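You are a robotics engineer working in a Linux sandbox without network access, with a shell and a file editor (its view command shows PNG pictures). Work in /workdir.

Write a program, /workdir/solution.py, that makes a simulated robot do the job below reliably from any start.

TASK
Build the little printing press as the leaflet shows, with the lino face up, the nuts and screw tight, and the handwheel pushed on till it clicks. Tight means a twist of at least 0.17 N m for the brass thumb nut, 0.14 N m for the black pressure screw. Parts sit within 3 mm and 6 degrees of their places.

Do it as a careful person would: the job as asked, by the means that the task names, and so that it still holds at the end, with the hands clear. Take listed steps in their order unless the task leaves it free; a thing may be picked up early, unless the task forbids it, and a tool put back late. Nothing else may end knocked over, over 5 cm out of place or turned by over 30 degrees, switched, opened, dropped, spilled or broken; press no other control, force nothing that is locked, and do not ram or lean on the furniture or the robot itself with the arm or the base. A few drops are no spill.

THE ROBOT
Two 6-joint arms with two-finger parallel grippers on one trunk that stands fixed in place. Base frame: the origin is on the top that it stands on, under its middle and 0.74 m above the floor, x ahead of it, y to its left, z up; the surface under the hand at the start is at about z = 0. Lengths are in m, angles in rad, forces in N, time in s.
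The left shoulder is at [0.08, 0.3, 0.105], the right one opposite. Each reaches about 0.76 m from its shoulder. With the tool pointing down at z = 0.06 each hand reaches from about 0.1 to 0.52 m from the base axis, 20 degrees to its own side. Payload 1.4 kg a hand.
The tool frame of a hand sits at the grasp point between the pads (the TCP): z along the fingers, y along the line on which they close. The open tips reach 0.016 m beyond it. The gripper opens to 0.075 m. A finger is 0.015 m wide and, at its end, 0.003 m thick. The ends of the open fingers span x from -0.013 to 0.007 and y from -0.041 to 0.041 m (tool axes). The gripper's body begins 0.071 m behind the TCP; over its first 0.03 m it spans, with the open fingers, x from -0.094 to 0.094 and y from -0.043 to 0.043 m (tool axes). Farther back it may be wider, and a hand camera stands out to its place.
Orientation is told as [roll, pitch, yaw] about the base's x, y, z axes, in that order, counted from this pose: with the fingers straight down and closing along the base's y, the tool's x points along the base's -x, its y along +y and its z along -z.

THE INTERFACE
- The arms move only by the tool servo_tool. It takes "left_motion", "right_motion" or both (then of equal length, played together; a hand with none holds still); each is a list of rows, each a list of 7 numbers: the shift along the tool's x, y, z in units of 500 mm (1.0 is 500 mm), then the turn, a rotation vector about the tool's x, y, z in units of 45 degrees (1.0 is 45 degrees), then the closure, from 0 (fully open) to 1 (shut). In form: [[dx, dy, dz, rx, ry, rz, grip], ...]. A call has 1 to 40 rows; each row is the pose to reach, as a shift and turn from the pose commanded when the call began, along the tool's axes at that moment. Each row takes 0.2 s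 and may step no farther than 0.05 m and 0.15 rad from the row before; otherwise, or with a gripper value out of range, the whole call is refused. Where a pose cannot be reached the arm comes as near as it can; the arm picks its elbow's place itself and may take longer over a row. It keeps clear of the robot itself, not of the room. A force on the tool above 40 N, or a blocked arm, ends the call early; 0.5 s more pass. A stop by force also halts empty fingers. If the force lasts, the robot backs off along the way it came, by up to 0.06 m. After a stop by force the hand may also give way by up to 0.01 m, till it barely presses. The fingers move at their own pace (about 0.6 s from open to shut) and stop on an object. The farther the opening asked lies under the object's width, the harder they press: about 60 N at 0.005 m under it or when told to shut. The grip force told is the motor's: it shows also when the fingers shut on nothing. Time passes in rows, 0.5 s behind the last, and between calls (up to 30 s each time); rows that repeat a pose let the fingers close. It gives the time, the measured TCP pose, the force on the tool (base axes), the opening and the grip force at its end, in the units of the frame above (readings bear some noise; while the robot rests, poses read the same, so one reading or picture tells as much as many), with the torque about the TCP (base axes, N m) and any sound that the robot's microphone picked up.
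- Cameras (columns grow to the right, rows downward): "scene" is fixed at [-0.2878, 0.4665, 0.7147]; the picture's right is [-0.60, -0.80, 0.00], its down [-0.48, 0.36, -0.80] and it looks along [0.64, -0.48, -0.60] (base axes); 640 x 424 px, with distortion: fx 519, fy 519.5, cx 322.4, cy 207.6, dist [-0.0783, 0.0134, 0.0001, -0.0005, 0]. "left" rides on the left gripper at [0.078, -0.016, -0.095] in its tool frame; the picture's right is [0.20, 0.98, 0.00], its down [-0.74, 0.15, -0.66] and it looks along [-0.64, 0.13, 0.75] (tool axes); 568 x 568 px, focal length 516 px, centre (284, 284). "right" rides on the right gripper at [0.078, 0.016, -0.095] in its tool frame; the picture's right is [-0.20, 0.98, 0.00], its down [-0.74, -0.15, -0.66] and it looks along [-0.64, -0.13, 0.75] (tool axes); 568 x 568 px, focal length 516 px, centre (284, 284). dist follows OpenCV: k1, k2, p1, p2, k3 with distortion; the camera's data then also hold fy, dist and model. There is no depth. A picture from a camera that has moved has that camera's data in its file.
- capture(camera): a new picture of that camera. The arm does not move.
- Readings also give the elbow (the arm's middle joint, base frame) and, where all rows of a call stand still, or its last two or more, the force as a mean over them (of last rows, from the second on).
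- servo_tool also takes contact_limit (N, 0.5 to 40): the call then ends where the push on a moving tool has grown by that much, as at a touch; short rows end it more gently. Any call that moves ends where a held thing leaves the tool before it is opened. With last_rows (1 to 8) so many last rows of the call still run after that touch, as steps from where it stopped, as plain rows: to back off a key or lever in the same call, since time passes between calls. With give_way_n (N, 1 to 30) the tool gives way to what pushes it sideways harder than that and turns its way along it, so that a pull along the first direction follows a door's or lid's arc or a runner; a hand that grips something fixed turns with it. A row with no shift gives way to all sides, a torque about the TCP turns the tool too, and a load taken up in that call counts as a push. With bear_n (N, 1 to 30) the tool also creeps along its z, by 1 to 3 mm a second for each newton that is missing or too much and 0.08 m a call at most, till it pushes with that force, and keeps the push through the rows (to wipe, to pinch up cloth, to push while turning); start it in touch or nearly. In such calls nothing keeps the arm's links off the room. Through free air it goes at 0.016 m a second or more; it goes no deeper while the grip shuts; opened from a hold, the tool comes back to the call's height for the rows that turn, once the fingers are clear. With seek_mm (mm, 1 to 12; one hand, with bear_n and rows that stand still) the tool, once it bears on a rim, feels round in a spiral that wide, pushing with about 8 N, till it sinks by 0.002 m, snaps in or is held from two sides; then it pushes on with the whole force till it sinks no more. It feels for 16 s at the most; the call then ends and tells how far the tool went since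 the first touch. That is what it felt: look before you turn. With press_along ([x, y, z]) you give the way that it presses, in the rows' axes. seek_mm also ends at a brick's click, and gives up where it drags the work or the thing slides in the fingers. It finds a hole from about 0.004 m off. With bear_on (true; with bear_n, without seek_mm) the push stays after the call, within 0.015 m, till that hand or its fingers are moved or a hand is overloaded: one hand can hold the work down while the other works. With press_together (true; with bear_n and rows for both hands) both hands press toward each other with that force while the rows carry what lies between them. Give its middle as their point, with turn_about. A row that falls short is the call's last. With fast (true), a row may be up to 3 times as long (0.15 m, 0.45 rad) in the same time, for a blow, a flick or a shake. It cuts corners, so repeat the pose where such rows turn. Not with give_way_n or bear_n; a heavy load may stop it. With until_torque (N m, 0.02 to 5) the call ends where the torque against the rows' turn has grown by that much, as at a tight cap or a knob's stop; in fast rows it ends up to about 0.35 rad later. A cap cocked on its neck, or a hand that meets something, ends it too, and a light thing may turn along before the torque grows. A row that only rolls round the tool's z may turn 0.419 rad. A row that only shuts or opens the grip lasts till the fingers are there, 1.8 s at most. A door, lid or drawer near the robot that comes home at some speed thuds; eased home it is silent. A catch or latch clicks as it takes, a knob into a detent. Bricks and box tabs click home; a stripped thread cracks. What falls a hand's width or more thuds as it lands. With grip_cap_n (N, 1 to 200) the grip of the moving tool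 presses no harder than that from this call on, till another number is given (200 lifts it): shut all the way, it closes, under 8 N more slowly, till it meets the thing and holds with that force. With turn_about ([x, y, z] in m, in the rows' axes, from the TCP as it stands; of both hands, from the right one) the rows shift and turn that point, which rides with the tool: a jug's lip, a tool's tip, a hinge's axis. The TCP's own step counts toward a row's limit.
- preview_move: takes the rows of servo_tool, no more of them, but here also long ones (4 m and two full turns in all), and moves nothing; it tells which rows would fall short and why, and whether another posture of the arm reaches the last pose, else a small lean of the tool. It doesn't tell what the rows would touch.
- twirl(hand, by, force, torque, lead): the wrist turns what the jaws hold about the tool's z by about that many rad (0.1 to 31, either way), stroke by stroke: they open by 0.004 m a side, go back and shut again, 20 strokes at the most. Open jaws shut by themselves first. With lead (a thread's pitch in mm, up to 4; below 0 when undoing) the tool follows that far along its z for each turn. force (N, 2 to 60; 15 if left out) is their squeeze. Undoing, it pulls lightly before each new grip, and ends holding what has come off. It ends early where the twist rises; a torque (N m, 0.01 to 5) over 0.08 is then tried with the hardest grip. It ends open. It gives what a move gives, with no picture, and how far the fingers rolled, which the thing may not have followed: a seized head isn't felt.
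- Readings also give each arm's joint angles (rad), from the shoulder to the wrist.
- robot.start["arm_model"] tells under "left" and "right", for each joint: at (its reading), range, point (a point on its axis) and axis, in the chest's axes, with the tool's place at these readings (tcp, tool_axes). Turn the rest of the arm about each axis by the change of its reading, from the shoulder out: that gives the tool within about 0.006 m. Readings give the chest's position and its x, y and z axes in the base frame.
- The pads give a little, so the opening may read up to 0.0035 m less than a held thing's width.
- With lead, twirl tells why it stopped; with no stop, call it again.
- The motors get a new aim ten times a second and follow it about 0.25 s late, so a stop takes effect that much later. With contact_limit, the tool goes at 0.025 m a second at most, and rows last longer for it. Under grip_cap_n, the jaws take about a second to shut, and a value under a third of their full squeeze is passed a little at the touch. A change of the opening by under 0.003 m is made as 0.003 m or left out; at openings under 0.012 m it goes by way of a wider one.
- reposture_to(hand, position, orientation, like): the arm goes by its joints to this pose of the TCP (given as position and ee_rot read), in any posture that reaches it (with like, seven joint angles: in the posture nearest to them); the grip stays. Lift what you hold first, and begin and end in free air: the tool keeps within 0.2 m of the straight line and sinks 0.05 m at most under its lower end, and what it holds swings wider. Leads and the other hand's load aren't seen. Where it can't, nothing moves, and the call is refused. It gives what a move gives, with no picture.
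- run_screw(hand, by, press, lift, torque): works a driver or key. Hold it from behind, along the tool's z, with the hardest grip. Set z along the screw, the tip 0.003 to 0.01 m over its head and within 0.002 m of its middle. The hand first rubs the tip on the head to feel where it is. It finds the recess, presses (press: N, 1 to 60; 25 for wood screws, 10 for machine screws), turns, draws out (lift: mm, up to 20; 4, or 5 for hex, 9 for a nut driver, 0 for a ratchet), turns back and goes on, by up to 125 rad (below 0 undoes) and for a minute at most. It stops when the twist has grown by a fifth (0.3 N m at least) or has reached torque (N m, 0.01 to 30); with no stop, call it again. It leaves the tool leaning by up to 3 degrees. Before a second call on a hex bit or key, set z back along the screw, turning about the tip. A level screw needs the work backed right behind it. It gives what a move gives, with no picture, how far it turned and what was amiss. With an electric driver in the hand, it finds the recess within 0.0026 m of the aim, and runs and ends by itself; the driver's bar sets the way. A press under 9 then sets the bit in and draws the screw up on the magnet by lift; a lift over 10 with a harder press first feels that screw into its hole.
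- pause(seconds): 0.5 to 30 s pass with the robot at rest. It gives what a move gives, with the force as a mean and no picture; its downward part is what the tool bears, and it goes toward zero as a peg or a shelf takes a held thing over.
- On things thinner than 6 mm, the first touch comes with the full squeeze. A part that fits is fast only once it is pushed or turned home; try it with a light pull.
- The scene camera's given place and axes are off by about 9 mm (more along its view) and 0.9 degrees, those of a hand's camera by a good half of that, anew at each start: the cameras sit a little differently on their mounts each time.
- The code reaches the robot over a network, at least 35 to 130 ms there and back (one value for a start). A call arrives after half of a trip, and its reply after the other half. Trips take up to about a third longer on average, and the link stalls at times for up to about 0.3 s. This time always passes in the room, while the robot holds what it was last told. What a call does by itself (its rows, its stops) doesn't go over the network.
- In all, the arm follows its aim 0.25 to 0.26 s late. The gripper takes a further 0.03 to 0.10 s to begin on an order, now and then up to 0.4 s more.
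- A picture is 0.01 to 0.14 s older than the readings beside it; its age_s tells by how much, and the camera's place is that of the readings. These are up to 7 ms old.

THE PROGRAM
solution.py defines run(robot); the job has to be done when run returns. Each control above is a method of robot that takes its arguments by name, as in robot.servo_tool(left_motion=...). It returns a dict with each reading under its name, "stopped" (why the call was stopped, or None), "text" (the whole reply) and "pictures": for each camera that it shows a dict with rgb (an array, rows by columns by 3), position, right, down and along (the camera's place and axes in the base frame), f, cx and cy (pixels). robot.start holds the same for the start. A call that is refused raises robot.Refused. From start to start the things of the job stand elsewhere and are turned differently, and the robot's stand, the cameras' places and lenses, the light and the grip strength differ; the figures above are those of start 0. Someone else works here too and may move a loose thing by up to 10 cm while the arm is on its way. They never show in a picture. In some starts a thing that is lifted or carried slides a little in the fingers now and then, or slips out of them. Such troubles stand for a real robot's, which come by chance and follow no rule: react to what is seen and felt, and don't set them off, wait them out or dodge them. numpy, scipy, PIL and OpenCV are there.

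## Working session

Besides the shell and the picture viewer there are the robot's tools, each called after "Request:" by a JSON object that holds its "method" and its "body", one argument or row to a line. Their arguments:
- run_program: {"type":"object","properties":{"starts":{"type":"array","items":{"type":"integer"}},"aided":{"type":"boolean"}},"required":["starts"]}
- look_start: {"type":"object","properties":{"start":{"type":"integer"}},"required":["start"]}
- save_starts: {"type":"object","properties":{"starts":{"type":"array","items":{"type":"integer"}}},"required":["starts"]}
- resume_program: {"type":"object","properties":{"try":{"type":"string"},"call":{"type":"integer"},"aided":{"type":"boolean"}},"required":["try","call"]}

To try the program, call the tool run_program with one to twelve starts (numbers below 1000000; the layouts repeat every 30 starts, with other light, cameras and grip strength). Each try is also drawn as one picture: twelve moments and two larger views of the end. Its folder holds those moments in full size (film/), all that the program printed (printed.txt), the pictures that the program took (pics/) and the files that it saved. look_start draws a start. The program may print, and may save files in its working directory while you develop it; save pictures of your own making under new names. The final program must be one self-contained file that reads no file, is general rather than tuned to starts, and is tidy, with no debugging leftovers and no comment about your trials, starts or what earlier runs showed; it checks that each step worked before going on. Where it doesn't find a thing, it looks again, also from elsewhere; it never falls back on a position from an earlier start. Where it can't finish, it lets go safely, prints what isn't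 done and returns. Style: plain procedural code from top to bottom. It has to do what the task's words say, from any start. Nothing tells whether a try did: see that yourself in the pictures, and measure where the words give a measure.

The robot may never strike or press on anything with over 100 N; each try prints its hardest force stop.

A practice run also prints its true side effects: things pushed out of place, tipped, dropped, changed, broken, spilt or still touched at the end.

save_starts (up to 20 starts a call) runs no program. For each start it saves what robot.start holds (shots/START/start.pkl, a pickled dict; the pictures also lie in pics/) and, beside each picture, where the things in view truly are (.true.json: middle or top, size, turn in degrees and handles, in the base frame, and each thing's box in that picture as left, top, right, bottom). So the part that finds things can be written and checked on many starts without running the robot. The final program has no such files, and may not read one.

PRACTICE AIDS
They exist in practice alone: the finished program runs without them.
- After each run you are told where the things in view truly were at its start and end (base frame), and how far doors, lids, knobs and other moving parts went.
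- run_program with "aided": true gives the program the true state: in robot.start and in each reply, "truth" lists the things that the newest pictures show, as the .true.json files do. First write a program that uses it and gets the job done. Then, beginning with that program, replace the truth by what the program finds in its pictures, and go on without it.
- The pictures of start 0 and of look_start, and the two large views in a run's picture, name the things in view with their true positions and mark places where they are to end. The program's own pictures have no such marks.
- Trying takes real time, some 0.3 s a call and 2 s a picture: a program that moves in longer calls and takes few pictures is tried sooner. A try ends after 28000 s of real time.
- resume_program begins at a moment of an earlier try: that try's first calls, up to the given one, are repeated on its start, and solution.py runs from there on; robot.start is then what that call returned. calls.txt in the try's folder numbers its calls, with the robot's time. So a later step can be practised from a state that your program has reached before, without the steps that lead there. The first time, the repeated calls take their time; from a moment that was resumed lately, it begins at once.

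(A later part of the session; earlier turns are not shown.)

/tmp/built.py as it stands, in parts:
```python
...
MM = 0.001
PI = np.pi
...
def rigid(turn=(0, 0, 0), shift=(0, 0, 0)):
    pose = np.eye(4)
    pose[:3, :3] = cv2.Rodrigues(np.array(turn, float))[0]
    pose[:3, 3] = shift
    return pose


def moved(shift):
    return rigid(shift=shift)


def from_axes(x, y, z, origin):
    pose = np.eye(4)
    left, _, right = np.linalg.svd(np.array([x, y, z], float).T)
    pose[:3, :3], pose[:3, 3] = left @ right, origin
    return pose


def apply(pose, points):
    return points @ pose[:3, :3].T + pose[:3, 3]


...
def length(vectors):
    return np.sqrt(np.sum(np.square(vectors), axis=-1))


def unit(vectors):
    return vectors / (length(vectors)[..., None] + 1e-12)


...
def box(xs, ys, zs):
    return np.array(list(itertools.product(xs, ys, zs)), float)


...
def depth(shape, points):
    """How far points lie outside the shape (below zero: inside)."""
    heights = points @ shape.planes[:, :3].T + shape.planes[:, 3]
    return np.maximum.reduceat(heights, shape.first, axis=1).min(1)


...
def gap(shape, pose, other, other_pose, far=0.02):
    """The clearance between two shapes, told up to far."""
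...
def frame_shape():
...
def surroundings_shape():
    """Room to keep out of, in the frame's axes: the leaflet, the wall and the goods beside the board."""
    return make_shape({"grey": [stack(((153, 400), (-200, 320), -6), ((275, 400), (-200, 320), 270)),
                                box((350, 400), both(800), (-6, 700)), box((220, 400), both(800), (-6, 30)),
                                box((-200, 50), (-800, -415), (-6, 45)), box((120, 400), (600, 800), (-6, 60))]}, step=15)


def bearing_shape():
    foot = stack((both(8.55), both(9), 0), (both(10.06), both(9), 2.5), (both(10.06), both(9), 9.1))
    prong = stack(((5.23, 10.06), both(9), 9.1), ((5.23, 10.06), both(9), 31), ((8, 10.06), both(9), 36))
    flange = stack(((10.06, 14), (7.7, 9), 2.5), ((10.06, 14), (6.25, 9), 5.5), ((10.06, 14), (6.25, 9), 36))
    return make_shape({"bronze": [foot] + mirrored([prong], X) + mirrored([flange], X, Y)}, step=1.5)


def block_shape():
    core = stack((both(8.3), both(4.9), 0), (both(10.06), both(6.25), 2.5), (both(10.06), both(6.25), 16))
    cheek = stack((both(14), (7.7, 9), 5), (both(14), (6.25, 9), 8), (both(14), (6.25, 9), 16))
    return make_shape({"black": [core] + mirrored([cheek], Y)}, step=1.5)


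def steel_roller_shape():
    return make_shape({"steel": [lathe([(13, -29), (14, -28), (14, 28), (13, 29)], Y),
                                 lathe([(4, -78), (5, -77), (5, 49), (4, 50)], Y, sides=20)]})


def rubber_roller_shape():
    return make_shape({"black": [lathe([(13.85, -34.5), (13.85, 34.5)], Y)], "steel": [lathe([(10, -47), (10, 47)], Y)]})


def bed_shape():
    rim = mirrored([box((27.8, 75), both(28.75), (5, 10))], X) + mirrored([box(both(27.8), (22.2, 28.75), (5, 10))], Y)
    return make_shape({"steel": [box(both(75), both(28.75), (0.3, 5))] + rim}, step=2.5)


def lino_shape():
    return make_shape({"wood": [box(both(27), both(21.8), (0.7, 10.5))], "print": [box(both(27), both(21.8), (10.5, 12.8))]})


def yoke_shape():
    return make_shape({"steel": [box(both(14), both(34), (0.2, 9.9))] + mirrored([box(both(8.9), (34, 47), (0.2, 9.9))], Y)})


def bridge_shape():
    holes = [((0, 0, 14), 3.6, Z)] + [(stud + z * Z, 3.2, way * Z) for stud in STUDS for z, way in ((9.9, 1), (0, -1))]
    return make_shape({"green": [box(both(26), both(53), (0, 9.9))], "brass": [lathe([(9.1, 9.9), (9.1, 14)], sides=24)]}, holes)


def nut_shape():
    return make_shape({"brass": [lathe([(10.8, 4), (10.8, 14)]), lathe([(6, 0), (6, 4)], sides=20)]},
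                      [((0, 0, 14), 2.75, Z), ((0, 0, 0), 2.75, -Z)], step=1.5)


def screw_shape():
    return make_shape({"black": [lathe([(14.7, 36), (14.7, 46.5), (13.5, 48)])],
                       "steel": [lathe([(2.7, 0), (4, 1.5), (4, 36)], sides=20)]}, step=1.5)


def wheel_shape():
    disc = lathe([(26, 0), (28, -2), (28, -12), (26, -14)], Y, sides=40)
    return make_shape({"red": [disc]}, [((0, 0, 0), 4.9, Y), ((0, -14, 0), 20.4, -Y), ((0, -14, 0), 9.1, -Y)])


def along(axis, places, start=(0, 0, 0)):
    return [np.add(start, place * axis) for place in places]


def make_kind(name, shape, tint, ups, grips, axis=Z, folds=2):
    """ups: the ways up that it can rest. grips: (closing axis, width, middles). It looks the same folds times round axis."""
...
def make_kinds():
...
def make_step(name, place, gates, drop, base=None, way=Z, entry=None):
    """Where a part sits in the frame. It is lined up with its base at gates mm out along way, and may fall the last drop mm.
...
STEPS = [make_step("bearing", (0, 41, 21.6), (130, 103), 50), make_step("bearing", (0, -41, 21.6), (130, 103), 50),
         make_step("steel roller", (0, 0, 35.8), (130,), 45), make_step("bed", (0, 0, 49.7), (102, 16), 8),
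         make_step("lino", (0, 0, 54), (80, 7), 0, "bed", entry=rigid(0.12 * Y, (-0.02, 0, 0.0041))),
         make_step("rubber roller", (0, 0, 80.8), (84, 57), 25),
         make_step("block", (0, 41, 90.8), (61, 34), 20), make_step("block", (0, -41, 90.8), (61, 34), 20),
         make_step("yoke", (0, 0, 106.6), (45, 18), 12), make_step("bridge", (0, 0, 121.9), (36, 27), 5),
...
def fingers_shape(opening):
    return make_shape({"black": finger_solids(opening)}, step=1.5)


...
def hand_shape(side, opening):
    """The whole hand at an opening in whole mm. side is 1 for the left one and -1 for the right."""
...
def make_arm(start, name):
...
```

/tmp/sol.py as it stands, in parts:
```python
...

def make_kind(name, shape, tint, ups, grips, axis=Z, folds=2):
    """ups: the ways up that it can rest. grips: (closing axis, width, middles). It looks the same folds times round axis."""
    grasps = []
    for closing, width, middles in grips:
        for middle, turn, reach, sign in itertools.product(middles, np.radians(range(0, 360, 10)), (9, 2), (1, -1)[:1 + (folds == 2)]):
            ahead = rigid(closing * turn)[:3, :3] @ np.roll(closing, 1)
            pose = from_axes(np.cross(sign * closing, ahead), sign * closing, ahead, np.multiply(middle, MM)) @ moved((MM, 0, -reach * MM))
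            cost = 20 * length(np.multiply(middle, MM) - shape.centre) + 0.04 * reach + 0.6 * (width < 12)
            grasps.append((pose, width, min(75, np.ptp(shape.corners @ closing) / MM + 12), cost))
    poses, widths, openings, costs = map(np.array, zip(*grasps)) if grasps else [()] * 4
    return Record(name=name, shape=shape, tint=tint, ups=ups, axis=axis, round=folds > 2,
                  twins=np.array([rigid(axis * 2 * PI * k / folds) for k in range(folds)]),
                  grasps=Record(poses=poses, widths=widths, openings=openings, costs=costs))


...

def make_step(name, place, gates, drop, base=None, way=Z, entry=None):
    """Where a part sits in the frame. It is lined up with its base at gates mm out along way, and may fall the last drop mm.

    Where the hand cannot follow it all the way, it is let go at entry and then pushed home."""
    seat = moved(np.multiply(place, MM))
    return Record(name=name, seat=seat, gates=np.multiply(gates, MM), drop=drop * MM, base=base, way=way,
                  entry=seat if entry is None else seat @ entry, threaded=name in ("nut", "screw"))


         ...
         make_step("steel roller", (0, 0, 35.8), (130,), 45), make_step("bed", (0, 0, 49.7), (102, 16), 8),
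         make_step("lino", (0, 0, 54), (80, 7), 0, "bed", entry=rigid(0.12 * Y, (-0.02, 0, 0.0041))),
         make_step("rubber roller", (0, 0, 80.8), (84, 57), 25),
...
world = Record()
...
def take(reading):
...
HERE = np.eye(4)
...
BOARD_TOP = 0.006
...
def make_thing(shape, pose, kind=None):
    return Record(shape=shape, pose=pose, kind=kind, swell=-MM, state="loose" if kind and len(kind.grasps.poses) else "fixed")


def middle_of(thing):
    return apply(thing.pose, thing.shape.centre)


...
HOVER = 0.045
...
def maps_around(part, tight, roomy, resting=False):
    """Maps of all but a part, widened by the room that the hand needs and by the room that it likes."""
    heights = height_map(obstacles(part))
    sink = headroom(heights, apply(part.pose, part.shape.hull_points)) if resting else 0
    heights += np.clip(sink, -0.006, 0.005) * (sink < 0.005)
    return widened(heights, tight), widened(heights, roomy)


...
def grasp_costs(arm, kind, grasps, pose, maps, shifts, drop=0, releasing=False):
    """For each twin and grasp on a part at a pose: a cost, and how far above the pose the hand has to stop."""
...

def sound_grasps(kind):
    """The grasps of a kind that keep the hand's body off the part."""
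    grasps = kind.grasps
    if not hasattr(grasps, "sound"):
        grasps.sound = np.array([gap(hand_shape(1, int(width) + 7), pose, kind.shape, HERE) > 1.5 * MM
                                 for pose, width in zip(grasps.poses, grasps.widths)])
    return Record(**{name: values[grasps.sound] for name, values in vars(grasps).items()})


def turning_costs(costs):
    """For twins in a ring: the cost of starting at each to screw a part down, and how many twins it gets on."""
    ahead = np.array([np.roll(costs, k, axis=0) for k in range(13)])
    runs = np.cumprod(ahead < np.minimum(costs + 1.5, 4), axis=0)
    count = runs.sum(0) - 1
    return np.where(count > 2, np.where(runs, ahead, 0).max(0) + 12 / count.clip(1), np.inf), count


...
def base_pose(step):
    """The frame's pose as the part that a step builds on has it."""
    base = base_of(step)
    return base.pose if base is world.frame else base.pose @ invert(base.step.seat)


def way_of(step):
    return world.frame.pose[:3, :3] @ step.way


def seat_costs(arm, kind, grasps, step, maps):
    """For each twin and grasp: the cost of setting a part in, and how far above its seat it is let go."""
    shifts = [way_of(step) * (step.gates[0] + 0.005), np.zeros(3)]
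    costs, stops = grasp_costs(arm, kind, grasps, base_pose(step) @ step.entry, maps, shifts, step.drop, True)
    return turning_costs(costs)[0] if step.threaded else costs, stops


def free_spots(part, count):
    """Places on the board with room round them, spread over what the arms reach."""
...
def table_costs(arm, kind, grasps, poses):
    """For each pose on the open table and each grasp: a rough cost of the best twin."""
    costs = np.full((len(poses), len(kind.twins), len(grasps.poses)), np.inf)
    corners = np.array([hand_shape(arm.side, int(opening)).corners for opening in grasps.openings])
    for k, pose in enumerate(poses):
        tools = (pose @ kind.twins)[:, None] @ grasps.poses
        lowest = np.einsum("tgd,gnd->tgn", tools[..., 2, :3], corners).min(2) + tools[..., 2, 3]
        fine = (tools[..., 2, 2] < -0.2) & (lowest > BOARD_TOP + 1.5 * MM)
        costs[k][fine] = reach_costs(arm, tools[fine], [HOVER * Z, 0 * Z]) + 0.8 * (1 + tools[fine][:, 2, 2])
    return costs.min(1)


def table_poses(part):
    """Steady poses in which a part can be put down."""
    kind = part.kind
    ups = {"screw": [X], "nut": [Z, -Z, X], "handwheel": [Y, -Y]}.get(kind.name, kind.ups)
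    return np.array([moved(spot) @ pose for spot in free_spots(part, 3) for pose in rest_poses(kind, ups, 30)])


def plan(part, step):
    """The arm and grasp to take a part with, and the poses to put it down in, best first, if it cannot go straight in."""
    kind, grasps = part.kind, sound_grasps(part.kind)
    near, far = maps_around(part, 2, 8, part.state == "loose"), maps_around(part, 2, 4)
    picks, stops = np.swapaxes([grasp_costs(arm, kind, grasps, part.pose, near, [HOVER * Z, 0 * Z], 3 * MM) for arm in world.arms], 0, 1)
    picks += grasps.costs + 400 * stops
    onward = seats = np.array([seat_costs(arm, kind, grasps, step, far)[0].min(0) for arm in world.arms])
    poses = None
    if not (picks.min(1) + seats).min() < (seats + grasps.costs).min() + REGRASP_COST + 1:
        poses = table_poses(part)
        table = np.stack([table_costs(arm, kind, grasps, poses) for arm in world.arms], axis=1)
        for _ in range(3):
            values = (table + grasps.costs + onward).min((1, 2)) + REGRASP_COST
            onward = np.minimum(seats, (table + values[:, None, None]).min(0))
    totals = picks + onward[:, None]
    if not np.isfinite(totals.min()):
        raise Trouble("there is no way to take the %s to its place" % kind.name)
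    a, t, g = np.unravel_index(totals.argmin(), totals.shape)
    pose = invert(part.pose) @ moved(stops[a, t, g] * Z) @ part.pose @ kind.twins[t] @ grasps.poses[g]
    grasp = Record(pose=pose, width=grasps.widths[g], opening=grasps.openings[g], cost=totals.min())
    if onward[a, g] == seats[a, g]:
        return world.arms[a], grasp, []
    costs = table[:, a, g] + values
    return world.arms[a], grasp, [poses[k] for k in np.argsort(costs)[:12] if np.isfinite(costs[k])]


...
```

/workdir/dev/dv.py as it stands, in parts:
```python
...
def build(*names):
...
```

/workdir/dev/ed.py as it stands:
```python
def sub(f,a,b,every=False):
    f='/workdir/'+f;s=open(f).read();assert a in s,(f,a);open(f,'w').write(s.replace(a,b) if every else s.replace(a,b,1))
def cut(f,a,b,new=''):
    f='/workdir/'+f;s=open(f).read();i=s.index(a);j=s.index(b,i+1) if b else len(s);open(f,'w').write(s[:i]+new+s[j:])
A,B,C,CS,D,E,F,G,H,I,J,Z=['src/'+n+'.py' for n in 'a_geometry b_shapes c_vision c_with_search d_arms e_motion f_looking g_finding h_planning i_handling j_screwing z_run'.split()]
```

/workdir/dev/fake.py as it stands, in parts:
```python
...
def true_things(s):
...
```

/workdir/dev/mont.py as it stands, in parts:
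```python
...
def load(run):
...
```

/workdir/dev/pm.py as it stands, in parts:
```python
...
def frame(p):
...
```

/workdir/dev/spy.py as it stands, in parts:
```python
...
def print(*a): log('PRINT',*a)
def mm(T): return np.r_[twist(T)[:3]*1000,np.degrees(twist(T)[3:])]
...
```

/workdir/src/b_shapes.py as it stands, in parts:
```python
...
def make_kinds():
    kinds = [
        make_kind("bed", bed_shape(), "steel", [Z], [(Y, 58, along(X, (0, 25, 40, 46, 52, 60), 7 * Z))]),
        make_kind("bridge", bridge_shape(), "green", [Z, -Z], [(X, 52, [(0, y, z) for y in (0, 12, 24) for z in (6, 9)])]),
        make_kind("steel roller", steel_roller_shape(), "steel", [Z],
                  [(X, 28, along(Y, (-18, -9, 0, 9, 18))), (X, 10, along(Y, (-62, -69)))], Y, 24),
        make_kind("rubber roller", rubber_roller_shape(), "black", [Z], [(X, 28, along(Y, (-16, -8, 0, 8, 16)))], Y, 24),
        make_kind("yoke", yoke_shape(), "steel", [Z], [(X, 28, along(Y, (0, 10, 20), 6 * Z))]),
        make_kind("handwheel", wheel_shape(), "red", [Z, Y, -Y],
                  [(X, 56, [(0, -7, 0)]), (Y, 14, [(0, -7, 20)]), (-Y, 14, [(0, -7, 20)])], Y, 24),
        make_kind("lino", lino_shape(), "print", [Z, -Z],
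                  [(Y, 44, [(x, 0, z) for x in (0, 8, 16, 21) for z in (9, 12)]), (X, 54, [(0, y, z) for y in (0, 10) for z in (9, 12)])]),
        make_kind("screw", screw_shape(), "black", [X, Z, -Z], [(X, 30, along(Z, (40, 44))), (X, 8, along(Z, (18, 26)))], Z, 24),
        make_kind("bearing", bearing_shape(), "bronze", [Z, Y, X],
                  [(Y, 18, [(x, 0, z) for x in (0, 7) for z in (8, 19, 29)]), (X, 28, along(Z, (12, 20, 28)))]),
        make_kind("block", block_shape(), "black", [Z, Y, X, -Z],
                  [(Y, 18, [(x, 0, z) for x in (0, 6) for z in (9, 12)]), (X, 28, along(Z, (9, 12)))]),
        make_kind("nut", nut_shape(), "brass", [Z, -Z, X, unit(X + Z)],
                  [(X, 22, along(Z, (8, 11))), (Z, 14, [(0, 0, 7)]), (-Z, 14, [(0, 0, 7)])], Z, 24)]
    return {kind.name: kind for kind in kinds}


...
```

```bash
cd /workdir; cat dev/p10.py dev/p11.py; export OMP_NUM_THREADS=1 OPENBLAS_NUM_THREADS=1; cd dev; (python p9.py 0,8 v | grep -a "lino\|^[0-9]" > /tmp/a.txt &) ; python p9.py 13,16 v | grep -a "lino\|^[0-9]"; sleep 3; cat /tmp/a.txt
```

```text
from fake import *
G=build();globals().update(G);K=make_kinds();FR=make_kind('frame',frame_shape(),'green',[Z],[]);SUR=surroundings_shape()
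s=int(sys.argv[1])
st=pickle.load(open(f'/workdir/shots/{s}/start.pkl','rb'));world.arms=[make_arm(st,h) for h in('left','right')];take(st);F,P=true_things(s)
print(F[:3,3], world.arms[0].limits)
world.frame=make_thing(FR.shape,F,FR);world.fixtures=[world.frame,make_thing(BOARD,F),make_thing(SUR,F)];world.parts=[]
for step in STEPS:
    k=K[step.name]
    if k.name in('lino','nut','screw'):
        gr=sound_grasps(k);far=maps_around(Record(state='held'),2,4)
        for arm in world.arms:
            c,d=grasp_costs(arm,k,gr,F@step.seat,far,[Z*(step.gates[0]+.012),0*Z],1,True)
            ok=np.isfinite(c);print(k.name,arm.name,'reachable',ok.sum(),'of',ok.size,'least stops',np.sort(d[ok])[:10]*1000, 'clear',(ok&(d==0)).sum())
            if k.name!='lino':
                m=(ok&(d==0))
                for g in np.argsort(-m.sum(0))[:4]: print('   ',gr.poses[g][:3,3]*1000,gr.poses[g][:3,2].round(2),gr.widths[g],''.join('#' if x else '.' if o else ' ' for x,o in zip(m[:,g],ok[:,g])),np.round(c[m[:,g],g],1))
            else:
                for i in np.argsort(np.where(ok,d,9).ravel())[:5]:
                    t,g=np.unravel_index(i,d.shape);T=k.twins[t]@gr.poses[g];print('   ',T[:3,3]*1000,T[:3,2].round(2),T[:3,0].round(2),gr.widths[g],d[t,g]*1000,c[t,g])
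    p=make_thing(k.shape,F@step.seat,k);p.state='fitted';world.parts.append(p)
from fake import *
G=build();globals().update(G);K=make_kinds();FR=make_kind('frame',frame_shape(),'green',[Z],[]);SUR=surroundings_shape()
s=int(sys.argv[1])
st=pickle.load(open(f'/workdir/shots/{s}/start.pkl','rb'));world.arms=[make_arm(st,h) for h in('left','right')];take(st);F,P=true_things(s)
world.frame=make_thing(FR.shape,F,FR);world.fixtures=[world.frame,make_thing(BOARD,F),make_thing(SUR,F)];world.parts=[make_thing(K[p.kind.name].shape,p.pose,K[p.kind.name]) for p in P]
for step in STEPS:
    k=K[step.name];p=[p for p in world.parts if p.kind is k and p.state=='loose'][0]
    if k.name in('nut','screw'):
        gr=sound_grasps(k);near=maps_around(p,2,9);print(k.name,p.pose.round(3))
        for arm in world.arms:
            c,d=grasp_costs(arm,k,gr,p.pose,near,[HOVER*Z,0*Z],1)
            ok=np.isfinite(c);print(k.name,arm.name,'reachable',ok.sum(),'of',ok.size,'least stops',np.sort(d[ok])[:10]*1000, 'clear',(ok&(d==0)).sum())
    p.state='fitted';p.pose=F@step.seat
lino R2/43/0 tcp [-46.295  -0.     78.413] z [ 0.68 -0.   -0.73] x [-0.73  0.   -0.68] 44
13 [ 38. -13.] R3/50/14 R2/30/3 R2/30/0 R3/40/0 R2/43/0 R1/18/0 R2/20/0 R2/20/0 NONE R1/20/0 R3/20/0 R3/20/0 L3/60/0 R0/31/0
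16 [38. -3.] R3/50/14 LR2/30/3 R3/25/0 L3/30/0 NONE R1/18/0 L2/30/0 R2/20/0 L2/40/0 R1/40/0 R3/30/0 R3/30/0 L5/90/0 R0/25/0
0 [ 38. -13.] L4/50/14 R2/30/3 R2/30/0 R3/40/0 NONE R1/18/0 R3/20/0 R3/10/0 NONE R2/30/0 R5/30/0 R3/20/0 L5/90/0 R0/31/0
8 [38. -8.] LR3/40/14 R2/30/3 R2/18/0 L3/40/0 NONE R1/18/0 R2/40/2 R2/30/2 L2/40/0 R0/30/0 R4/20/0 R3/30/0 L3/60/0 R0/18/0
```

```bash
cd /workdir/dev; cat > why.py <<'EOF'
from fake import *
G=build();globals().update(G);K=make_kinds();FR=make_kind('frame',frame_shape(),'green',[Z],[]);SUR=surroundings_shape()
for s in map(int,sys.argv[1].split(',')):
    st=pickle.load(open(f'/workdir/shots/{s}/start.pkl','rb'));world.arms=[make_arm(st,h) for h in('left','right')];take(st);F,P=true_things(s);world.failures=[]
    world.frame=make_thing(FR.shape,F,FR);world.fixtures=[world.frame,make_thing(BOARD,F),make_thing(SUR,F)];world.parts=[make_thing(K[p.kind.name].shape,p.pose,K[p.kind.name]) for p in P]
    for step in STEPS:
        k=K[step.name];p=[p for p in world.parts if p.kind is k and p.state=='loose'][0]
        if k.name==sys.argv[2]:
            gr=sound_grasps(k);near,far=maps_around(p,2,8,True),maps_around(p,2,4);o=[]
            for arm in world.arms:
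                c,d=grasp_costs(arm,k,gr,p.pose,near,[HOVER*Z,0*Z],1);ok=np.isfinite(c)
                c2,d2=grasp_costs(arm,k,gr,base_pose(step)@step.entry,far,[way_of(step)*(step.gates[0]+.005),0*Z],1,True);ok2=np.isfinite(c2)
                sc=seat_costs(arm,k,gr,step,far)[0].min(0);sg=np.isfinite(sc)
                tb=np.isfinite(table_costs(arm,k,gr,table_poses(p)))
                o.append('%s pick reach %d stop %.1f n %d | seat reach %d stop %.1f n %d table %d'%(arm.name[0],ok.sum(),d[ok].min(initial=1)*1000,(ok&(d<=.003)).sum(),ok2.sum(),d2[ok2].min(initial=1)*1000,sg.sum(),tb[:,sg].sum()))
                if len(sys.argv)>3:
                    for g in np.nonzero(sg)[0]: print('    ',arm.name,gr.poses[g][:3,3]*1000,gr.poses[g][:3,2].round(2),gr.poses[g][:3,0].round(2),gr.widths[g],'%.1f'%sc[g],tb[:,g].sum())
            print(s,(middle_of(p)*1000).round(),*o,sep='  ',flush=True)
        p.state='fitted';p.step=step;p.pose=F@step.seat
EOF
export OMP_NUM_THREADS=1 OPENBLAS_NUM_THREADS=1; (python why.py 0,5,8,11,12 lino > /tmp/a.txt &); python why.py 16,19,20,21 lino; python why.py 0 lino v; python why.py 0 yoke;cat /tmp/a.txt
```

```text
16  [153. 149.   7.]  l pick reach 352 stop 0.0 n 165 | seat reach 302 stop 0.0 n 8 table 0  r pick reach 425 stop 0.0 n 124 | seat reach 310 stop 0.0 n 8 table 0
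19  [138. 231.   7.]  l pick reach 79 stop 0.0 n 29 | seat reach 302 stop 0.0 n 8 table 0  r pick reach 226 stop 0.0 n 38 | seat reach 310 stop 0.0 n 8 table 0
20  [200. 191.  11.]  l pick reach 536 stop 0.0 n 350 | seat reach 190 stop 0.0 n 18 table 0  r pick reach 112 stop 0.0 n 44 | seat reach 401 stop 0.0 n 8 table 0
21  [130. 113.   7.]  l pick reach 377 stop 0.0 n 169 | seat reach 252 stop 0.0 n 8 table 0  r pick reach 450 stop 0.0 n 148 | seat reach 404 stop 0.0 n 8 table 0
     left [13.019  0.    19.537] [-0.64  0.   -0.77] [-0.77  0.    0.64] 44 2.0 0
     left [14.252  0.    18.551] [-0.77  0.   -0.64] [-0.64  0.    0.77] 44 0.8 0
     left [16.294  0.    15.634] [-0.87  0.   -0.5 ] [ 0.5   0.   -0.87] 44 1.6 0
     left [16.799  0.    14.138] [-0.94  0.   -0.34] [ 0.34  0.   -0.94] 44 0.9 0
     left [21.019  0.    16.537] [-0.64  0.   -0.77] [-0.77  0.    0.64] 44 0.8 0
     left [22.252  0.    15.551] [-0.77  0.   -0.64] [-0.64  0.    0.77] 44 0.8 0
     left [21.019  0.    19.537] [-0.64  0.   -0.77] [-0.77  0.    0.64] 44 0.7 0
     left [22.252  0.    18.551] [-0.77  0.   -0.64] [-0.64  0.    0.77] 44 0.7 0
     left [24.294  0.    15.634] [-0.87  0.   -0.5 ] [ 0.5   0.   -0.87] 44 0.4 0
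     left [24.799  0.    14.138] [-0.94  0.   -0.34] [ 0.34  0.   -0.94] 44 0.7 0
     left [26.019  0.    16.537] [-0.64  0.   -0.77] [-0.77  0.    0.64] 44 0.7 0
     left [27.252  0.    15.551] [-0.77  0.   -0.64] [-0.64  0.    0.77] 44 0.7 0
     left [28.294  0.    14.366] [-0.87  0.   -0.5 ] [-0.5   0.    0.87] 44 1.0 0
     left [26.019  0.    19.537] [-0.64  0.   -0.77] [-0.77  0.    0.64] 44 0.7 0
     left [27.252  0.    18.551] [-0.77  0.   -0.64] [-0.64  0.    0.77] 44 0.7 0
     left [28.294  0.    17.366] [-0.87  0.   -0.5 ] [-0.5   0.    0.87] 44 0.9 0
     left [29.294  0.    15.634] [-0.87  0.   -0.5 ] [ 0.5   0.   -0.87] 44 0.4 0
     left [29.799  0.    14.138] [-0.94  0.   -0.34] [ 0.34  0.   -0.94] 44 0.7 0
     right [16.294  0.    15.634] [-0.87  0.   -0.5 ] [ 0.5   0.   -0.87] 44 1.5 0
     right [16.799  0.    14.138] [-0.94  0.   -0.34] [ 0.34  0.   -0.94] 44 0.6 0
     right [23.537  0.    17.019] [-0.77  0.   -0.64] [ 0.64  0.   -0.77] 44 1.4 0
     right [24.294  0.    15.634] [-0.87  0.   -0.5 ] [ 0.5   0.   -0.87] 44 0.3 0
     right [24.799  0.    14.138] [-0.94  0.   -0.34] [ 0.34  0.   -0.94] 44 0.4 0
     right [28.537  0.    17.019] [-0.77  0.   -0.64] [ 0.64  0.   -0.77] 44 0.2 0
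     right [29.294  0.    15.634] [-0.87  0.   -0.5 ] [ 0.5   0.   -0.87] 44 0.3 0
     right [29.799  0.    14.138] [-0.94  0.   -0.34] [ 0.34  0.   -0.94] 44 0.4 0
0  [178. 169.  10.]  l pick reach 460 stop 0.0 n 343 | seat reach 191 stop 0.0 n 18 table 0  r pick reach 308 stop 0.0 n 109 | seat reach 401 stop 0.0 n 8 table 0
0  [400.  35.  21.]  l pick reach 106 stop 0.0 n 22 | seat reach 76 stop 5.4 n 8 table 0  r pick reach 94 stop 13.8 n 0 | seat reach 132 stop 0.0 n 39 table 0
0  [178. 169.  10.]  l pick reach 460 stop 0.0 n 343 | seat reach 191 stop 0.0 n 18 table 0  r pick reach 308 stop 0.0 n 109 | seat reach 401 stop 0.0 n 8 table 0
5  [180.  20.   6.]  l pick reach 368 stop 0.0 n 111 | seat reach 191 stop 0.0 n 18 table 0  r pick reach 392 stop 0.0 n 124 | seat reach 401 stop 0.0 n 8 table 0
8  [183.  50.  10.]  l pick reach 424 stop 0.0 n 189 | seat reach 252 stop 0.0 n 8 table 0  r pick reach 410 stop 0.0 n 180 | seat reach 404 stop 0.0 n 8 table 0
11  [132.  26.   7.]  l pick reach 409 stop 0.0 n 150 | seat reach 192 stop 0.0 n 18 table 0  r pick reach 122 stop 0.0 n 41 | seat reach 401 stop 0.0 n 8 table 0
12  [138. 243.   7.]  l pick reach 69 stop 0.0 n 26 | seat reach 303 stop 0.0 n 8 table 0  r pick reach 203 stop 0.0 n 36 | seat reach 312 stop 0.0 n 8 table 0
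```

```bash
cd /workdir/dev; cat > /tmp/d1.py <<'EOF'
import sys; sys.path.insert(0,'/workdir/dev')
from fake import *
G=build();globals().update(G);K=make_kinds();FR=make_kind('frame',frame_shape(),'green',[Z],[]);SUR=surroundings_shape()
s=0
st=pickle.load(open(f'/workdir/shots/{s}/start.pkl','rb'));world.arms=[make_arm(st,h) for h in('left','right')];take(st);F,P=true_things(s);world.failures=[]
world.frame=make_thing(FR.shape,F,FR);world.fixtures=[world.frame,make_thing(BOARD,F),make_thing(SUR,F)];world.parts=[make_thing(K[p.kind.name].shape,p.pose,K[p.kind.name]) for p in P]
k=K['lino'];p=[p for p in world.parts if p.kind is k][0];gr=sound_grasps(k)
print(free_spots(p,3));P=table_poses(p);print(P[0])
for arm in world.arms:
    t=table_costs(arm,k,gr,P);print(np.isfinite(t).sum())
    for g in range(len(gr.poses)):
        if gr.widths[g]==44 and abs(gr.poses[g][2,2]+0.77)<0.01 and gr.poses[g][0,3]>0.02:
            low=apply(gr.poses[g],hand_shape(1,56).corners);i=low[:,2].argmin()
            print(gr.poses[g][:3,3]*1000,gr.poses[g][:3,2],gr.poses[g][:3,0],np.isfinite(t[:,g]).sum(),low[i]*1000,hand_shape(1,56).corners[i]*1000)
EOF
python /tmp/d1.py
```

```text
[[ 0.25  -0.01   0.006]
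 [ 0.25   0.02   0.006]
 [ 0.25   0.11   0.006]]
[[ 1.     0.     0.     0.25 ]
 [ 0.     1.    -0.    -0.01 ]
 [ 0.     0.     1.     0.005]
 [ 0.     0.     0.     1.   ]]
1321
[21.019  0.    16.537] [-0.643  0.    -0.766] [-0.766  0.     0.643] 0 [125.686  28.     -3.408] [-93.  28. -52.]
[22.551  0.    15.252] [-0.643  0.    -0.766] [ 0.766  0.    -0.643] 0 [ 17.169 -28.     -1.119] [ 6.4 28.  16. ]
[21.019  0.    19.537] [-0.643  0.    -0.766] [-0.766  0.     0.643] 0 [125.686  28.     -0.408] [-93.  28. -52.]
[22.551  0.    18.252] [-0.643  0.    -0.766] [ 0.766  0.    -0.643] 0 [ 17.169 -28.      1.881] [ 6.4 28.  16. ]
[20.48   0.    11.175] [ 0.643  0.    -0.766] [0.766 0.    0.643] 0 [-84.187 -28.     -8.77 ] [-93.  28. -52.]
[26.019  0.    16.537] [-0.643  0.    -0.766] [-0.766  0.     0.643] 0 [130.686  28.     -3.408] [-93.  28. -52.]
[27.551  0.    15.252] [-0.643  0.    -0.766] [ 0.766  0.    -0.643] 0 [ 22.169 -28.     -1.119] [ 6.4 28.  16. ]
[21.52   0.    11.175] [-0.643  0.    -0.766] [-0.766  0.     0.643] 0 [126.187  28.     -8.77 ] [-93.  28. -52.]
[23.052  0.     9.889] [-0.643  0.    -0.766] [ 0.766  0.    -0.643] 0 [ 17.67  -28.     -6.481] [ 6.4 28.  16. ]
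[20.48   0.    14.175] [ 0.643  0.    -0.766] [0.766 0.    0.643] 0 [-84.187 -28.     -5.77 ] [-93.  28. -52.]
[26.019  0.    19.537] [-0.643  0.    -0.766] [-0.766  0.     0.643] 0 [130.686  28.     -0.408] [-93.  28. -52.]
[27.551  0.    18.252] [-0.643  0.    -0.766] [ 0.766  0.    -0.643] 0 [ 22.169 -28.      1.881] [ 6.4 28.  16. ]
[21.52   0.    14.175] [-0.643  0.    -0.766] [-0.766  0.     0.643] 0 [126.187  28.     -5.77 ] [-93.  28. -52.]
[23.052  0.    12.889] [-0.643  0.    -0.766] [ 0.766  0.    -0.643] 0 [ 17.67  -28.     -3.481] [ 6.4 28.  16. ]
1163
[21.019  0.    16.537] [-0.643  0.    -0.766] [-0.766  0.     0.643] 0 [125.686  28.     -3.408] [-93.  28. -52.]
[22.551  0.    15.252] [-0.643  0.    -0.766] [ 0.766  0.    -0.643] 0 [ 17.169 -28.     -1.119] [ 6.4 28.  16. ]
[21.019  0.    19.537] [-0.643  0.    -0.766] [-0.766  0.     0.643] 0 [125.686  28.     -0.408] [-93.  28. -52.]
[22.551  0.    18.252] [-0.643  0.    -0.766] [ 0.766  0.    -0.643] 0 [ 17.169 -28.      1.881] [ 6.4 28.  16. ]
[20.48   0.    11.175] [ 0.643  0.    -0.766] [0.766 0.    0.643] 0 [-84.187 -28.     -8.77 ] [-93.  28. -52.]
[26.019  0.    16.537] [-0.643  0.    -0.766] [-0.766  0.     0.643] 0 [130.686  28.     -3.408] [-93.  28. -52.]
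[27.551  0.    15.252] [-0.643  0.    -0.766] [ 0.766  0.    -0.643] 0 [ 22.169 -28.     -1.119] [ 6.4 28.  16. ]
[21.52   0.    11.175] [-0.643  0.    -0.766] [-0.766  0.     0.643] 0 [126.187  28.     -8.77 ] [-93.  28. -52.]
[23.052  0.     9.889] [-0.643  0.    -0.766] [ 0.766  0.    -0.643] 0 [ 17.67  -28.     -6.481] [ 6.4 28.  16. ]
[20.48   0.    14.175] [ 0.643  0.    -0.766] [0.766 0.    0.643] 0 [-84.187 -28.     -5.77 ] [-93.  28. -52.]
[26.019  0.    19.537] [-0.643  0.    -0.766] [-0.766  0.     0.643] 0 [130.686  28.     -0.408] [-93.  28. -52.]
[27.551  0.    18.252] [-0.643  0.    -0.766] [ 0.766  0.    -0.643] 0 [ 22.169 -28.      1.881] [ 6.4 28.  16. ]
[21.52   0.    14.175] [-0.643  0.    -0.766] [-0.766  0.     0.643] 0 [126.187  28.     -5.77 ] [-93.  28. -52.]
[23.052  0.    12.889] [-0.643  0.    -0.766] [ 0.766  0.    -0.643] 0 [ 17.67  -28.     -3.481] [ 6.4 28.  16. ]
```

```bash
cd /workdir/dev; cat > /tmp/e1.py <<'EOF'
import sys; sys.path.insert(0,'/workdir/dev')
from ed import *
sub(B,"[(X, 28, along(Y, (0, 10, 20), 6 * Z))]","[(X, 28, [(0, y, z) for y in (0, 10, 20) for z in (7, 10)])]")
EOF
python /tmp/e1.py; export OMP_NUM_THREADS=1 OPENBLAS_NUM_THREADS=1; (python why.py 6,12,19,20,21 bearing > /tmp/a.txt &); python why.py 0 yoke; python why.py 9 bed; python why.py 14,20 nut; python why.py 21,10 screw; cat /tmp/a.txt
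```

```text
0  [400.  35.  21.]  l pick reach 210 stop 0.0 n 69 | seat reach 154 stop 1.4 n 18 table 0  r pick reach 189 stop 12.8 n 0 | seat reach 258 stop 0.0 n 79 table 17
9  [340. 320.  21.]  l pick reach 176 stop 0.0 n 98 | seat reach 154 stop 0.0 n 42 table 0  r pick reach 0 stop 1000.0 n 0 | seat reach 154 stop 0.0 n 45 table 0
14  [ 377. -469.    8.]  l pick reach 0 stop 1000.0 n 0 | seat reach 1114 stop 0.0 n 8 table 74  r pick reach 580 stop 4.6 n 0 | seat reach 973 stop 0.0 n 6 table 46
14  [ 402. -411.   13.]  l pick reach 0 stop 1000.0 n 0 | seat reach 1079 stop 0.0 n 2 table 32  r pick reach 613 stop 0.0 n 174 | seat reach 637 stop 0.0 n 6 table 46
20  [ 373. -523.    7.]  l pick reach 0 stop 1000.0 n 0 | seat reach 1128 stop 0.0 n 7 table 67  r pick reach 596 stop 6.2 n 0 | seat reach 1101 stop 0.0 n 7 table 64
20  [ 452. -516.   10.]  l pick reach 0 stop 1000.0 n 0 | seat reach 1083 stop 0.0 n 2 table 29  r pick reach 850 stop 0.0 n 41 | seat reach 1002 stop 0.0 n 6 table 47
21  [496. 105.  21.]  l pick reach 476 stop 8.5 n 0 | seat reach 209 stop 0.0 n 21 table 136  r pick reach 346 stop 21.1 n 0 | seat reach 287 stop 0.0 n 32 table 144
10  [443.  48.  21.]  l pick reach 612 stop 0.0 n 32 | seat reach 213 stop 0.0 n 21 table 128  r pick reach 326 stop 0.0 n 7 | seat reach 285 stop 0.0 n 32 table 158
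6  [258. 113.  24.]  l pick reach 433 stop 0.0 n 299 | seat reach 205 stop 10.9 n 119 table 1301  r pick reach 425 stop 0.0 n 227 | seat reach 216 stop 10.9 n 136 table 1397
6  [144. 274.  20.]  l pick reach 0 stop 1000.0 n 0 | seat reach 194 stop 10.9 n 122 table 1008  r pick reach 72 stop 0.0 n 18 | seat reach 309 stop 4.4 n 173 table 1615
12  [258. 377.   9.]  l pick reach 222 stop 0.0 n 80 | seat reach 225 stop 10.9 n 135 table 1479  r pick reach 20 stop 98.8 n 0 | seat reach 213 stop 10.9 n 132 table 1276
12  [301. 214.  24.]  l pick reach 482 stop 0.0 n 273 | seat reach 170 stop 7.2 n 96 table 992  r pick reach 216 stop 0.0 n 46 | seat reach 282 stop 4.4 n 160 table 1402
19  [183.  55.   9.]  l pick reach 116 stop 0.0 n 46 | seat reach 225 stop 10.9 n 135 table 1435  r pick reach 212 stop 0.0 n 74 | seat reach 219 stop 10.9 n 132 table 1188
19  [231. 133.  24.]  l pick reach 486 stop 0.0 n 346 | seat reach 170 stop 7.2 n 96 table 982  r pick reach 407 stop 0.0 n 247 | seat reach 282 stop 4.4 n 160 table 1411
20  [196. 120.  19.]  l pick reach 361 stop 0.0 n 226 | seat reach 156 stop 10.9 n 83 table 646  r pick reach 253 stop 0.0 n 103 | seat reach 284 stop 10.9 n 152 table 1632
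20  [176. -51.   9.]  l pick reach 192 stop 0.0 n 80 | seat reach 84 stop 15.6 n 24 table 151  r pick reach 92 stop 0.0 n 46 | seat reach 288 stop 4.4 n 172 table 1704
21  [ 179. -110.   14.]  l pick reach 106 stop 0.0 n 28 | seat reach 218 stop 10.9 n 123 table 1164  r pick reach 176 stop 0.0 n 58 | seat reach 229 stop 10.9 n 147 table 1370
21  [155. 253.  18.]  l pick reach 87 stop 0.0 n 52 | seat reach 133 stop 13.6 n 65 table 508  r pick reach 193 stop 0.0 n 48 | seat reach 289 stop 4.4 n 165 table 1430
```

```bash
cd /workdir/dev; cat > /tmp/e1.py <<'EOF'
import sys; sys.path.insert(0,'/workdir/dev')
from ed import *
cut(B,"def make_kind(","def make_step(",'''def make_kind(name, shape, tint, ups, grips, axis=Z, folds=2, weight=0.5):
    """ups: the ways up that it can rest. grips: (closing axis, width, middles). It looks the same folds times round axis."""
    return Record(name=name, shape=shape, tint=tint, ups=ups, grips=grips, axis=axis, round=folds > 2, weight=weight, grasps=None,
                  twins=np.array([rigid(axis * 2 * PI * k / folds) for k in range(folds)]))


def make_kinds():
    kinds = [
        make_kind("bed", bed_shape(), "steel", [Z], [(Y, 58, along(X, (0, 25, 40, 46, 52, 60), 7 * Z))], weight=3),
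        make_kind("bridge", bridge_shape(), "green", [Z, -Z], [(X, 52, box([0], (0, 12, 24), (5, 9)))], weight=2),
        make_kind("steel roller", steel_roller_shape(), "steel", [Z],
                  [(X, 28, along(Y, (-18, -9, 0, 9, 18))), (X, 10, along(Y, (-62, -69)))], Y, 24, 3),
        make_kind("rubber roller", rubber_roller_shape(), "black", [Z], [(X, 28, along(Y, (-16, -8, 0, 8, 16)))], Y, 24, 2),
        make_kind("yoke", yoke_shape(), "steel", [Z], [(X, 28, along(Y, (0, 10, 20), 6 * Z))], weight=2),
        make_kind("handwheel", wheel_shape(), "red", [Z, Y, -Y],
                  [(X, 56, [(0, -7, 0)]), (Y, 14, [(0, -7, 20)]), (-Y, 14, [(0, -7, 20)])], Y, 24),
        make_kind("lino", lino_shape(), "print", [Z, -Z],
                  [(Y, 44, box((0, 10, 17, 22), [0], (9, 12, 15))), (X, 54, box([0], (0, 10), (9, 12)))], weight=0.2),
        make_kind("screw", screw_shape(), "black", [X, Z, -Z],
                  [(X, 30, along(Z, (40, 44))), (X, 8, along(Z, (18, 26))), (Z, 12, [(0, 12, 42)]), (-Z, 12, [(0, 12, 42)])], Z, 24),
        make_kind("bearing", bearing_shape(), "bronze", [Z, Y, X],
                  [(Y, 18, box((0, 7), [0], (8, 19, 29))), (X, 28, along(Z, (12, 20, 28)))]),
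        make_kind("block", block_shape(), "black", [Z, Y, X, -Z], [(Y, 18, box((0, 6), [0], (9, 12))), (X, 28, along(Z, (9, 12)))]),
        make_kind("nut", nut_shape(), "brass", [Z, -Z, X, unit(X + Z)],
                  [(X, 22, along(Z, (8, 11))), (Z, 14, [(0, 0, 7)]), (-Z, 14, [(0, 0, 7)])], Z, 24, 0.2)]
    return {kind.name: kind for kind in kinds}


''')
cut(B,"def make_step(","STEPS = ",'''def make_step(name, place, gates, drop, base=None, way=Z, entry=None, ledge=None):
    """Where a part sits in the frame. It is lined up with its base at gates mm out along way, and may fall the last drop mm.

    A close fit goes in by way of the pose entry. On a ledge the part can be put down to be taken anew."""
    seat = moved(np.multiply(place, MM))
    return Record(name=name, seat=seat, gates=np.multiply(gates, MM), drop=drop * MM, base=base, way=way,
                  entry=seat if entry is None else seat @ entry, ledge=ledge, threaded=name in ("nut", "screw"))


''')
sub(B,'''(80, 7), 0, "bed", entry=rigid(0.12 * Y, (-0.02, 0, 0.0041))),''','''(80, 7), 0, "bed", entry=rigid(0.1 * Y, (-0.004, 0, 0.0033)), ledge=moved((-0.054, 0, 0.059))),''')
cut(H,"def sound_grasps(","def turning_costs(",'''def grasps_of(kind):
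    """The grasps on a kind in which the pads have enough to hold and the rest of the hand keeps off."""
    if kind.grasps is None:
        pad = box(np.arange(-12, 6.5), [0], np.arange(-8, 16)) * MM
        pad = pad[depth(fingers_shape(0), pad + MM * Y) < 0]
        rows = []
        for closing, width, middles in kind.grips:
            for middle, turn, reach, sign in itertools.product(middles, range(0, 360, 10), (13, 9, 2), (1, -1)[:2 - kind.round]):
                ahead = rigid(closing * np.radians(turn))[:3, :3] @ np.roll(closing, 1)
                pose = from_axes(np.cross(sign * closing, ahead), sign * closing, ahead, np.multiply(middle, MM)) @ moved((MM, 0, -reach * MM))
                area = min((depth(kind.shape, apply(pose, pad + side * (width / 2 - 1) * MM * Y)) < 0).sum() for side in (1, -1))
                lever = length(np.multiply(middle, MM) - kind.shape.centre)
                if area > 24 and gap(hand_shape(1, width + 7), pose, kind.shape, HERE) > 1.5 * MM:
                    cost = 40 / area + 100 * lever * (1 + kind.weight) / np.sqrt(area) + 0.3 * (reach > 9) + 0.6 * (width < 12)
                    rows.append((pose, width, min(75, np.ptp(kind.shape.corners @ closing) / MM + 12), cost))
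        kind.grasps = Record(**dict(zip(("poses", "widths", "openings", "costs"), map(np.array, zip(*rows)))))
    return kind.grasps


''')
sub(H,"sound_grasps(part.kind)","grasps_of(part.kind)")
sub(F,"kind and len(kind.grasps.poses)","kind and kind.grips")
sub(H,'''    costs, stops = grasp_costs(arm, kind, grasps, base_pose(step) @ step.entry, maps, shifts, step.drop, True)
''','''    costs, stops = grasp_costs(arm, kind, grasps, base_pose(step) @ step.seat, maps, shifts, step.drop, True)
''')
sub(H,'''        for _ in range(3):
            values''','''        if step.ledge is not None:
            poses = np.vstack([poses, [base_pose(step) @ step.ledge]])
            ledge = [grasp_costs(arm, kind, grasps, poses[-1], near, [HOVER * Z, 0 * Z])[0].min(0) for arm in world.arms]
            table = np.vstack([table, [ledge]])
        for _ in range(4):
            values''')
sub(H,"lowest > BOARD_TOP + 1.5 * MM","lowest > BOARD_TOP + 0.5 * MM")
sub('dev/why.py',"sound_grasps","grasps_of");sub('dev/why.py',"step.entry","step.seat")
EOF
python /tmp/e1.py; export OMP_NUM_THREADS=1 OPENBLAS_NUM_THREADS=1; cat > /tmp/d1.py <<'EOF'
import sys; sys.path.insert(0,'/workdir/dev')
from fake import *
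G=build();globals().update(G);K=make_kinds()
for k in K.values():
    t=time.time();g=grasps_of(k);print(k.name,len(g.costs),np.percentile(g.costs,[0,25,50,75,100]),{w:((g.widths==w).sum(),g.costs[g.widths==w].min().round(2)) for w in set(g.widths.tolist())},'%.1f'%(time.time()-t))
EOF
python /tmp/d1.py | sed 's/np.int64//g; s/np.float64//g'; (python p9.py 0,5,6,8,9,10,11,12 > /tmp/a.txt &); python p9.py 13,14,16,19,20,21,24,26;sleep 10; cat /tmp/a.txt
```

```text
bed 1009 [0.214 0.966 1.565 1.951 3.77 ] {58: ((1009), (0.21))} 0.7
bridge 1263 [0.203 0.416 0.628 0.815 2.483] {52: ((1263), (0.2))} 0.6
steel roller 643 [0.259 0.558 0.893 1.821 4.811] {10: ((153), (2.46)), 28: ((490), (0.26))} 0.9
rubber roller 540 [0.174 0.364 0.518 0.693 1.167] {28: ((540), (0.17))} 0.5
yoke 642 [0.184 0.376 0.564 0.716 1.422] {28: ((642), (0.18))} 0.3
handwheel 324 [0.248 0.27  0.3   0.567 0.881] {56: ((108), (0.26)), 14: ((216), (0.25))} 0.2
lino 3379 [0.153 0.278 0.428 0.623 2.391] {44: ((2515), (0.15)), 54: ((864), (0.15))} 1.2
screw 324 [0.667 0.754 1.019 1.238 1.637] {8: ((82), (0.95)), 12: ((26), (0.93)), 30: ((216), (0.67))} 0.6
bearing 1924 [0.173 0.32  0.556 0.724 2.133] {18: ((1296), (0.17)), 28: ((628), (0.42))} 1.3
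block 1125 [0.161 0.254 0.375 0.791 2.02 ] {18: ((864), (0.16)), 28: ((261), (0.73))} 0.6
nut 432 [0.4   0.408 0.565 0.794 1.281] {22: ((216), (0.5)), 14: ((216), (0.4))} 0.2
13 [ 38. -13.] R3/50/14 R3/40/6 R4/18/0 R4/50/0 RR3/64/0 R1/18/0 R2/20/0 R2/20/0 LR2/20/0 R1/20/0 R3/20/0 R3/30/0 L3/60/0 R0/31/0
14 [33. -8.] R3/50/14 R3/30/9 R4/18/0 L4/40/0 R2/12/0 R1/18/0 L2/30/0 R2/20/0 L2/40/0 R1/20/0 R5/40/0 R3/20/0 LR3/60/0 R0/18/0
16 [38. -3.] R4/50/14 LR2/40/6 R4/61/31 L3/30/0 RR4/64/0 R1/18/0 L2/30/0 R2/20/0 L2/40/0 R1/40/0 R3/30/0 R3/30/0 L5/90/0 R1/25/0
19 [38. -3.] NONE R3/40/6 R4/61/31 L3/30/0 RR4/64/0 R1/18/0 L2/30/0 RR2/20/0 L2/40/0 R1/40/0 R4/30/0 R3/30/0 LL3/50/0 R1/25/0
20 [ 38. -13.] R3/50/14 NONE R4/18/0 R4/40/0 LR3/64/0 R1/18/0 L3/40/0 R2/20/0 L5/40/3 R1/30/0 NONE R3/30/0 L5/60/0 R0/31/0
21 [38. -8.] NONE R3/40/6 R4/18/0 L4/40/0 RR3/64/0 R1/18/0 R2/30/0 R2/30/2 L2/40/0 R1/30/0 R3/30/0 R3/30/0 R5/90/0 R0/18/0
24 [38. -3.] R4/40/14 R3/30/9 R4/61/31 L3/30/0 LR4/64/0 R1/18/0 L2/30/0 R3/40/2 L2/40/0 R1/20/0 R3/30/0 R3/30/0 L3/50/0 R1/25/0
26 [ 38. -13.] R3/50/14 R3/40/6 R4/18/0 R4/40/0 L5/34/0 R1/18/0 R2/20/0 RR2/20/0 L4/40/3 R1/30/0 R3/20/0 R3/20/0 R5/70/0 R0/31/0
0 [ 38. -13.] L4/50/14 R3/40/6 R4/18/0 R4/40/0 LR3/64/0 R1/18/0 R3/20/0 R3/10/0 L4/40/3 R2/40/0 R5/30/0 R3/20/0 L4/90/0 R0/31/0
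5 [ 38. -13.] R4/40/14 R3/40/6 R4/18/0 R4/50/0 LR3/64/0 R1/18/0 R2/20/0 R3/10/0 L4/40/3 R1/30/0 R3/20/0 R3/20/0 R6/90/0 R0/31/0
6 [33. -8.] L3/40/14 NONE R4/18/0 L4/40/0 RR2/12/0 R1/18/0 L2/30/0 R2/20/0 L2/40/0 R1/30/0 R3/30/0 R3/20/0 R5/60/0 R0/18/0
8 [38. -8.] LR3/50/14 R3/40/6 R4/18/0 L4/40/0 RR3/64/0 R1/18/0 R2/40/2 R2/30/2 L2/40/0 R1/30/0 R4/20/0 R3/30/0 L3/60/0 R0/18/0
9 [33.  2.] R3/50/14 L3/30/3 L4/36/28 LRRR LRRR L1/25/1 L2/20/0 L2/30/0 L1/20/0 R1/30/0 R3/30/0 R3/30/0 L3/60/0 R1/36/0
10 [ 33. -13.] R4/30/18 R2/40/6 R4/18/0 R4/40/0 R2/12/0 R1/18/0 R2/20/0 R2/40/2 L2/40/0 R1/30/0 R3/20/0 R3/20/0 LRRR R0/18/0
11 [ 38. -13.] R3/50/14 R4/20/14 R4/18/0 R4/50/0 LR3/64/0 R1/18/0 R2/30/0 R3/40/0 L4/40/3 R1/30/0 R3/20/0 R3/20/0 L3/60/0 R0/31/0
```

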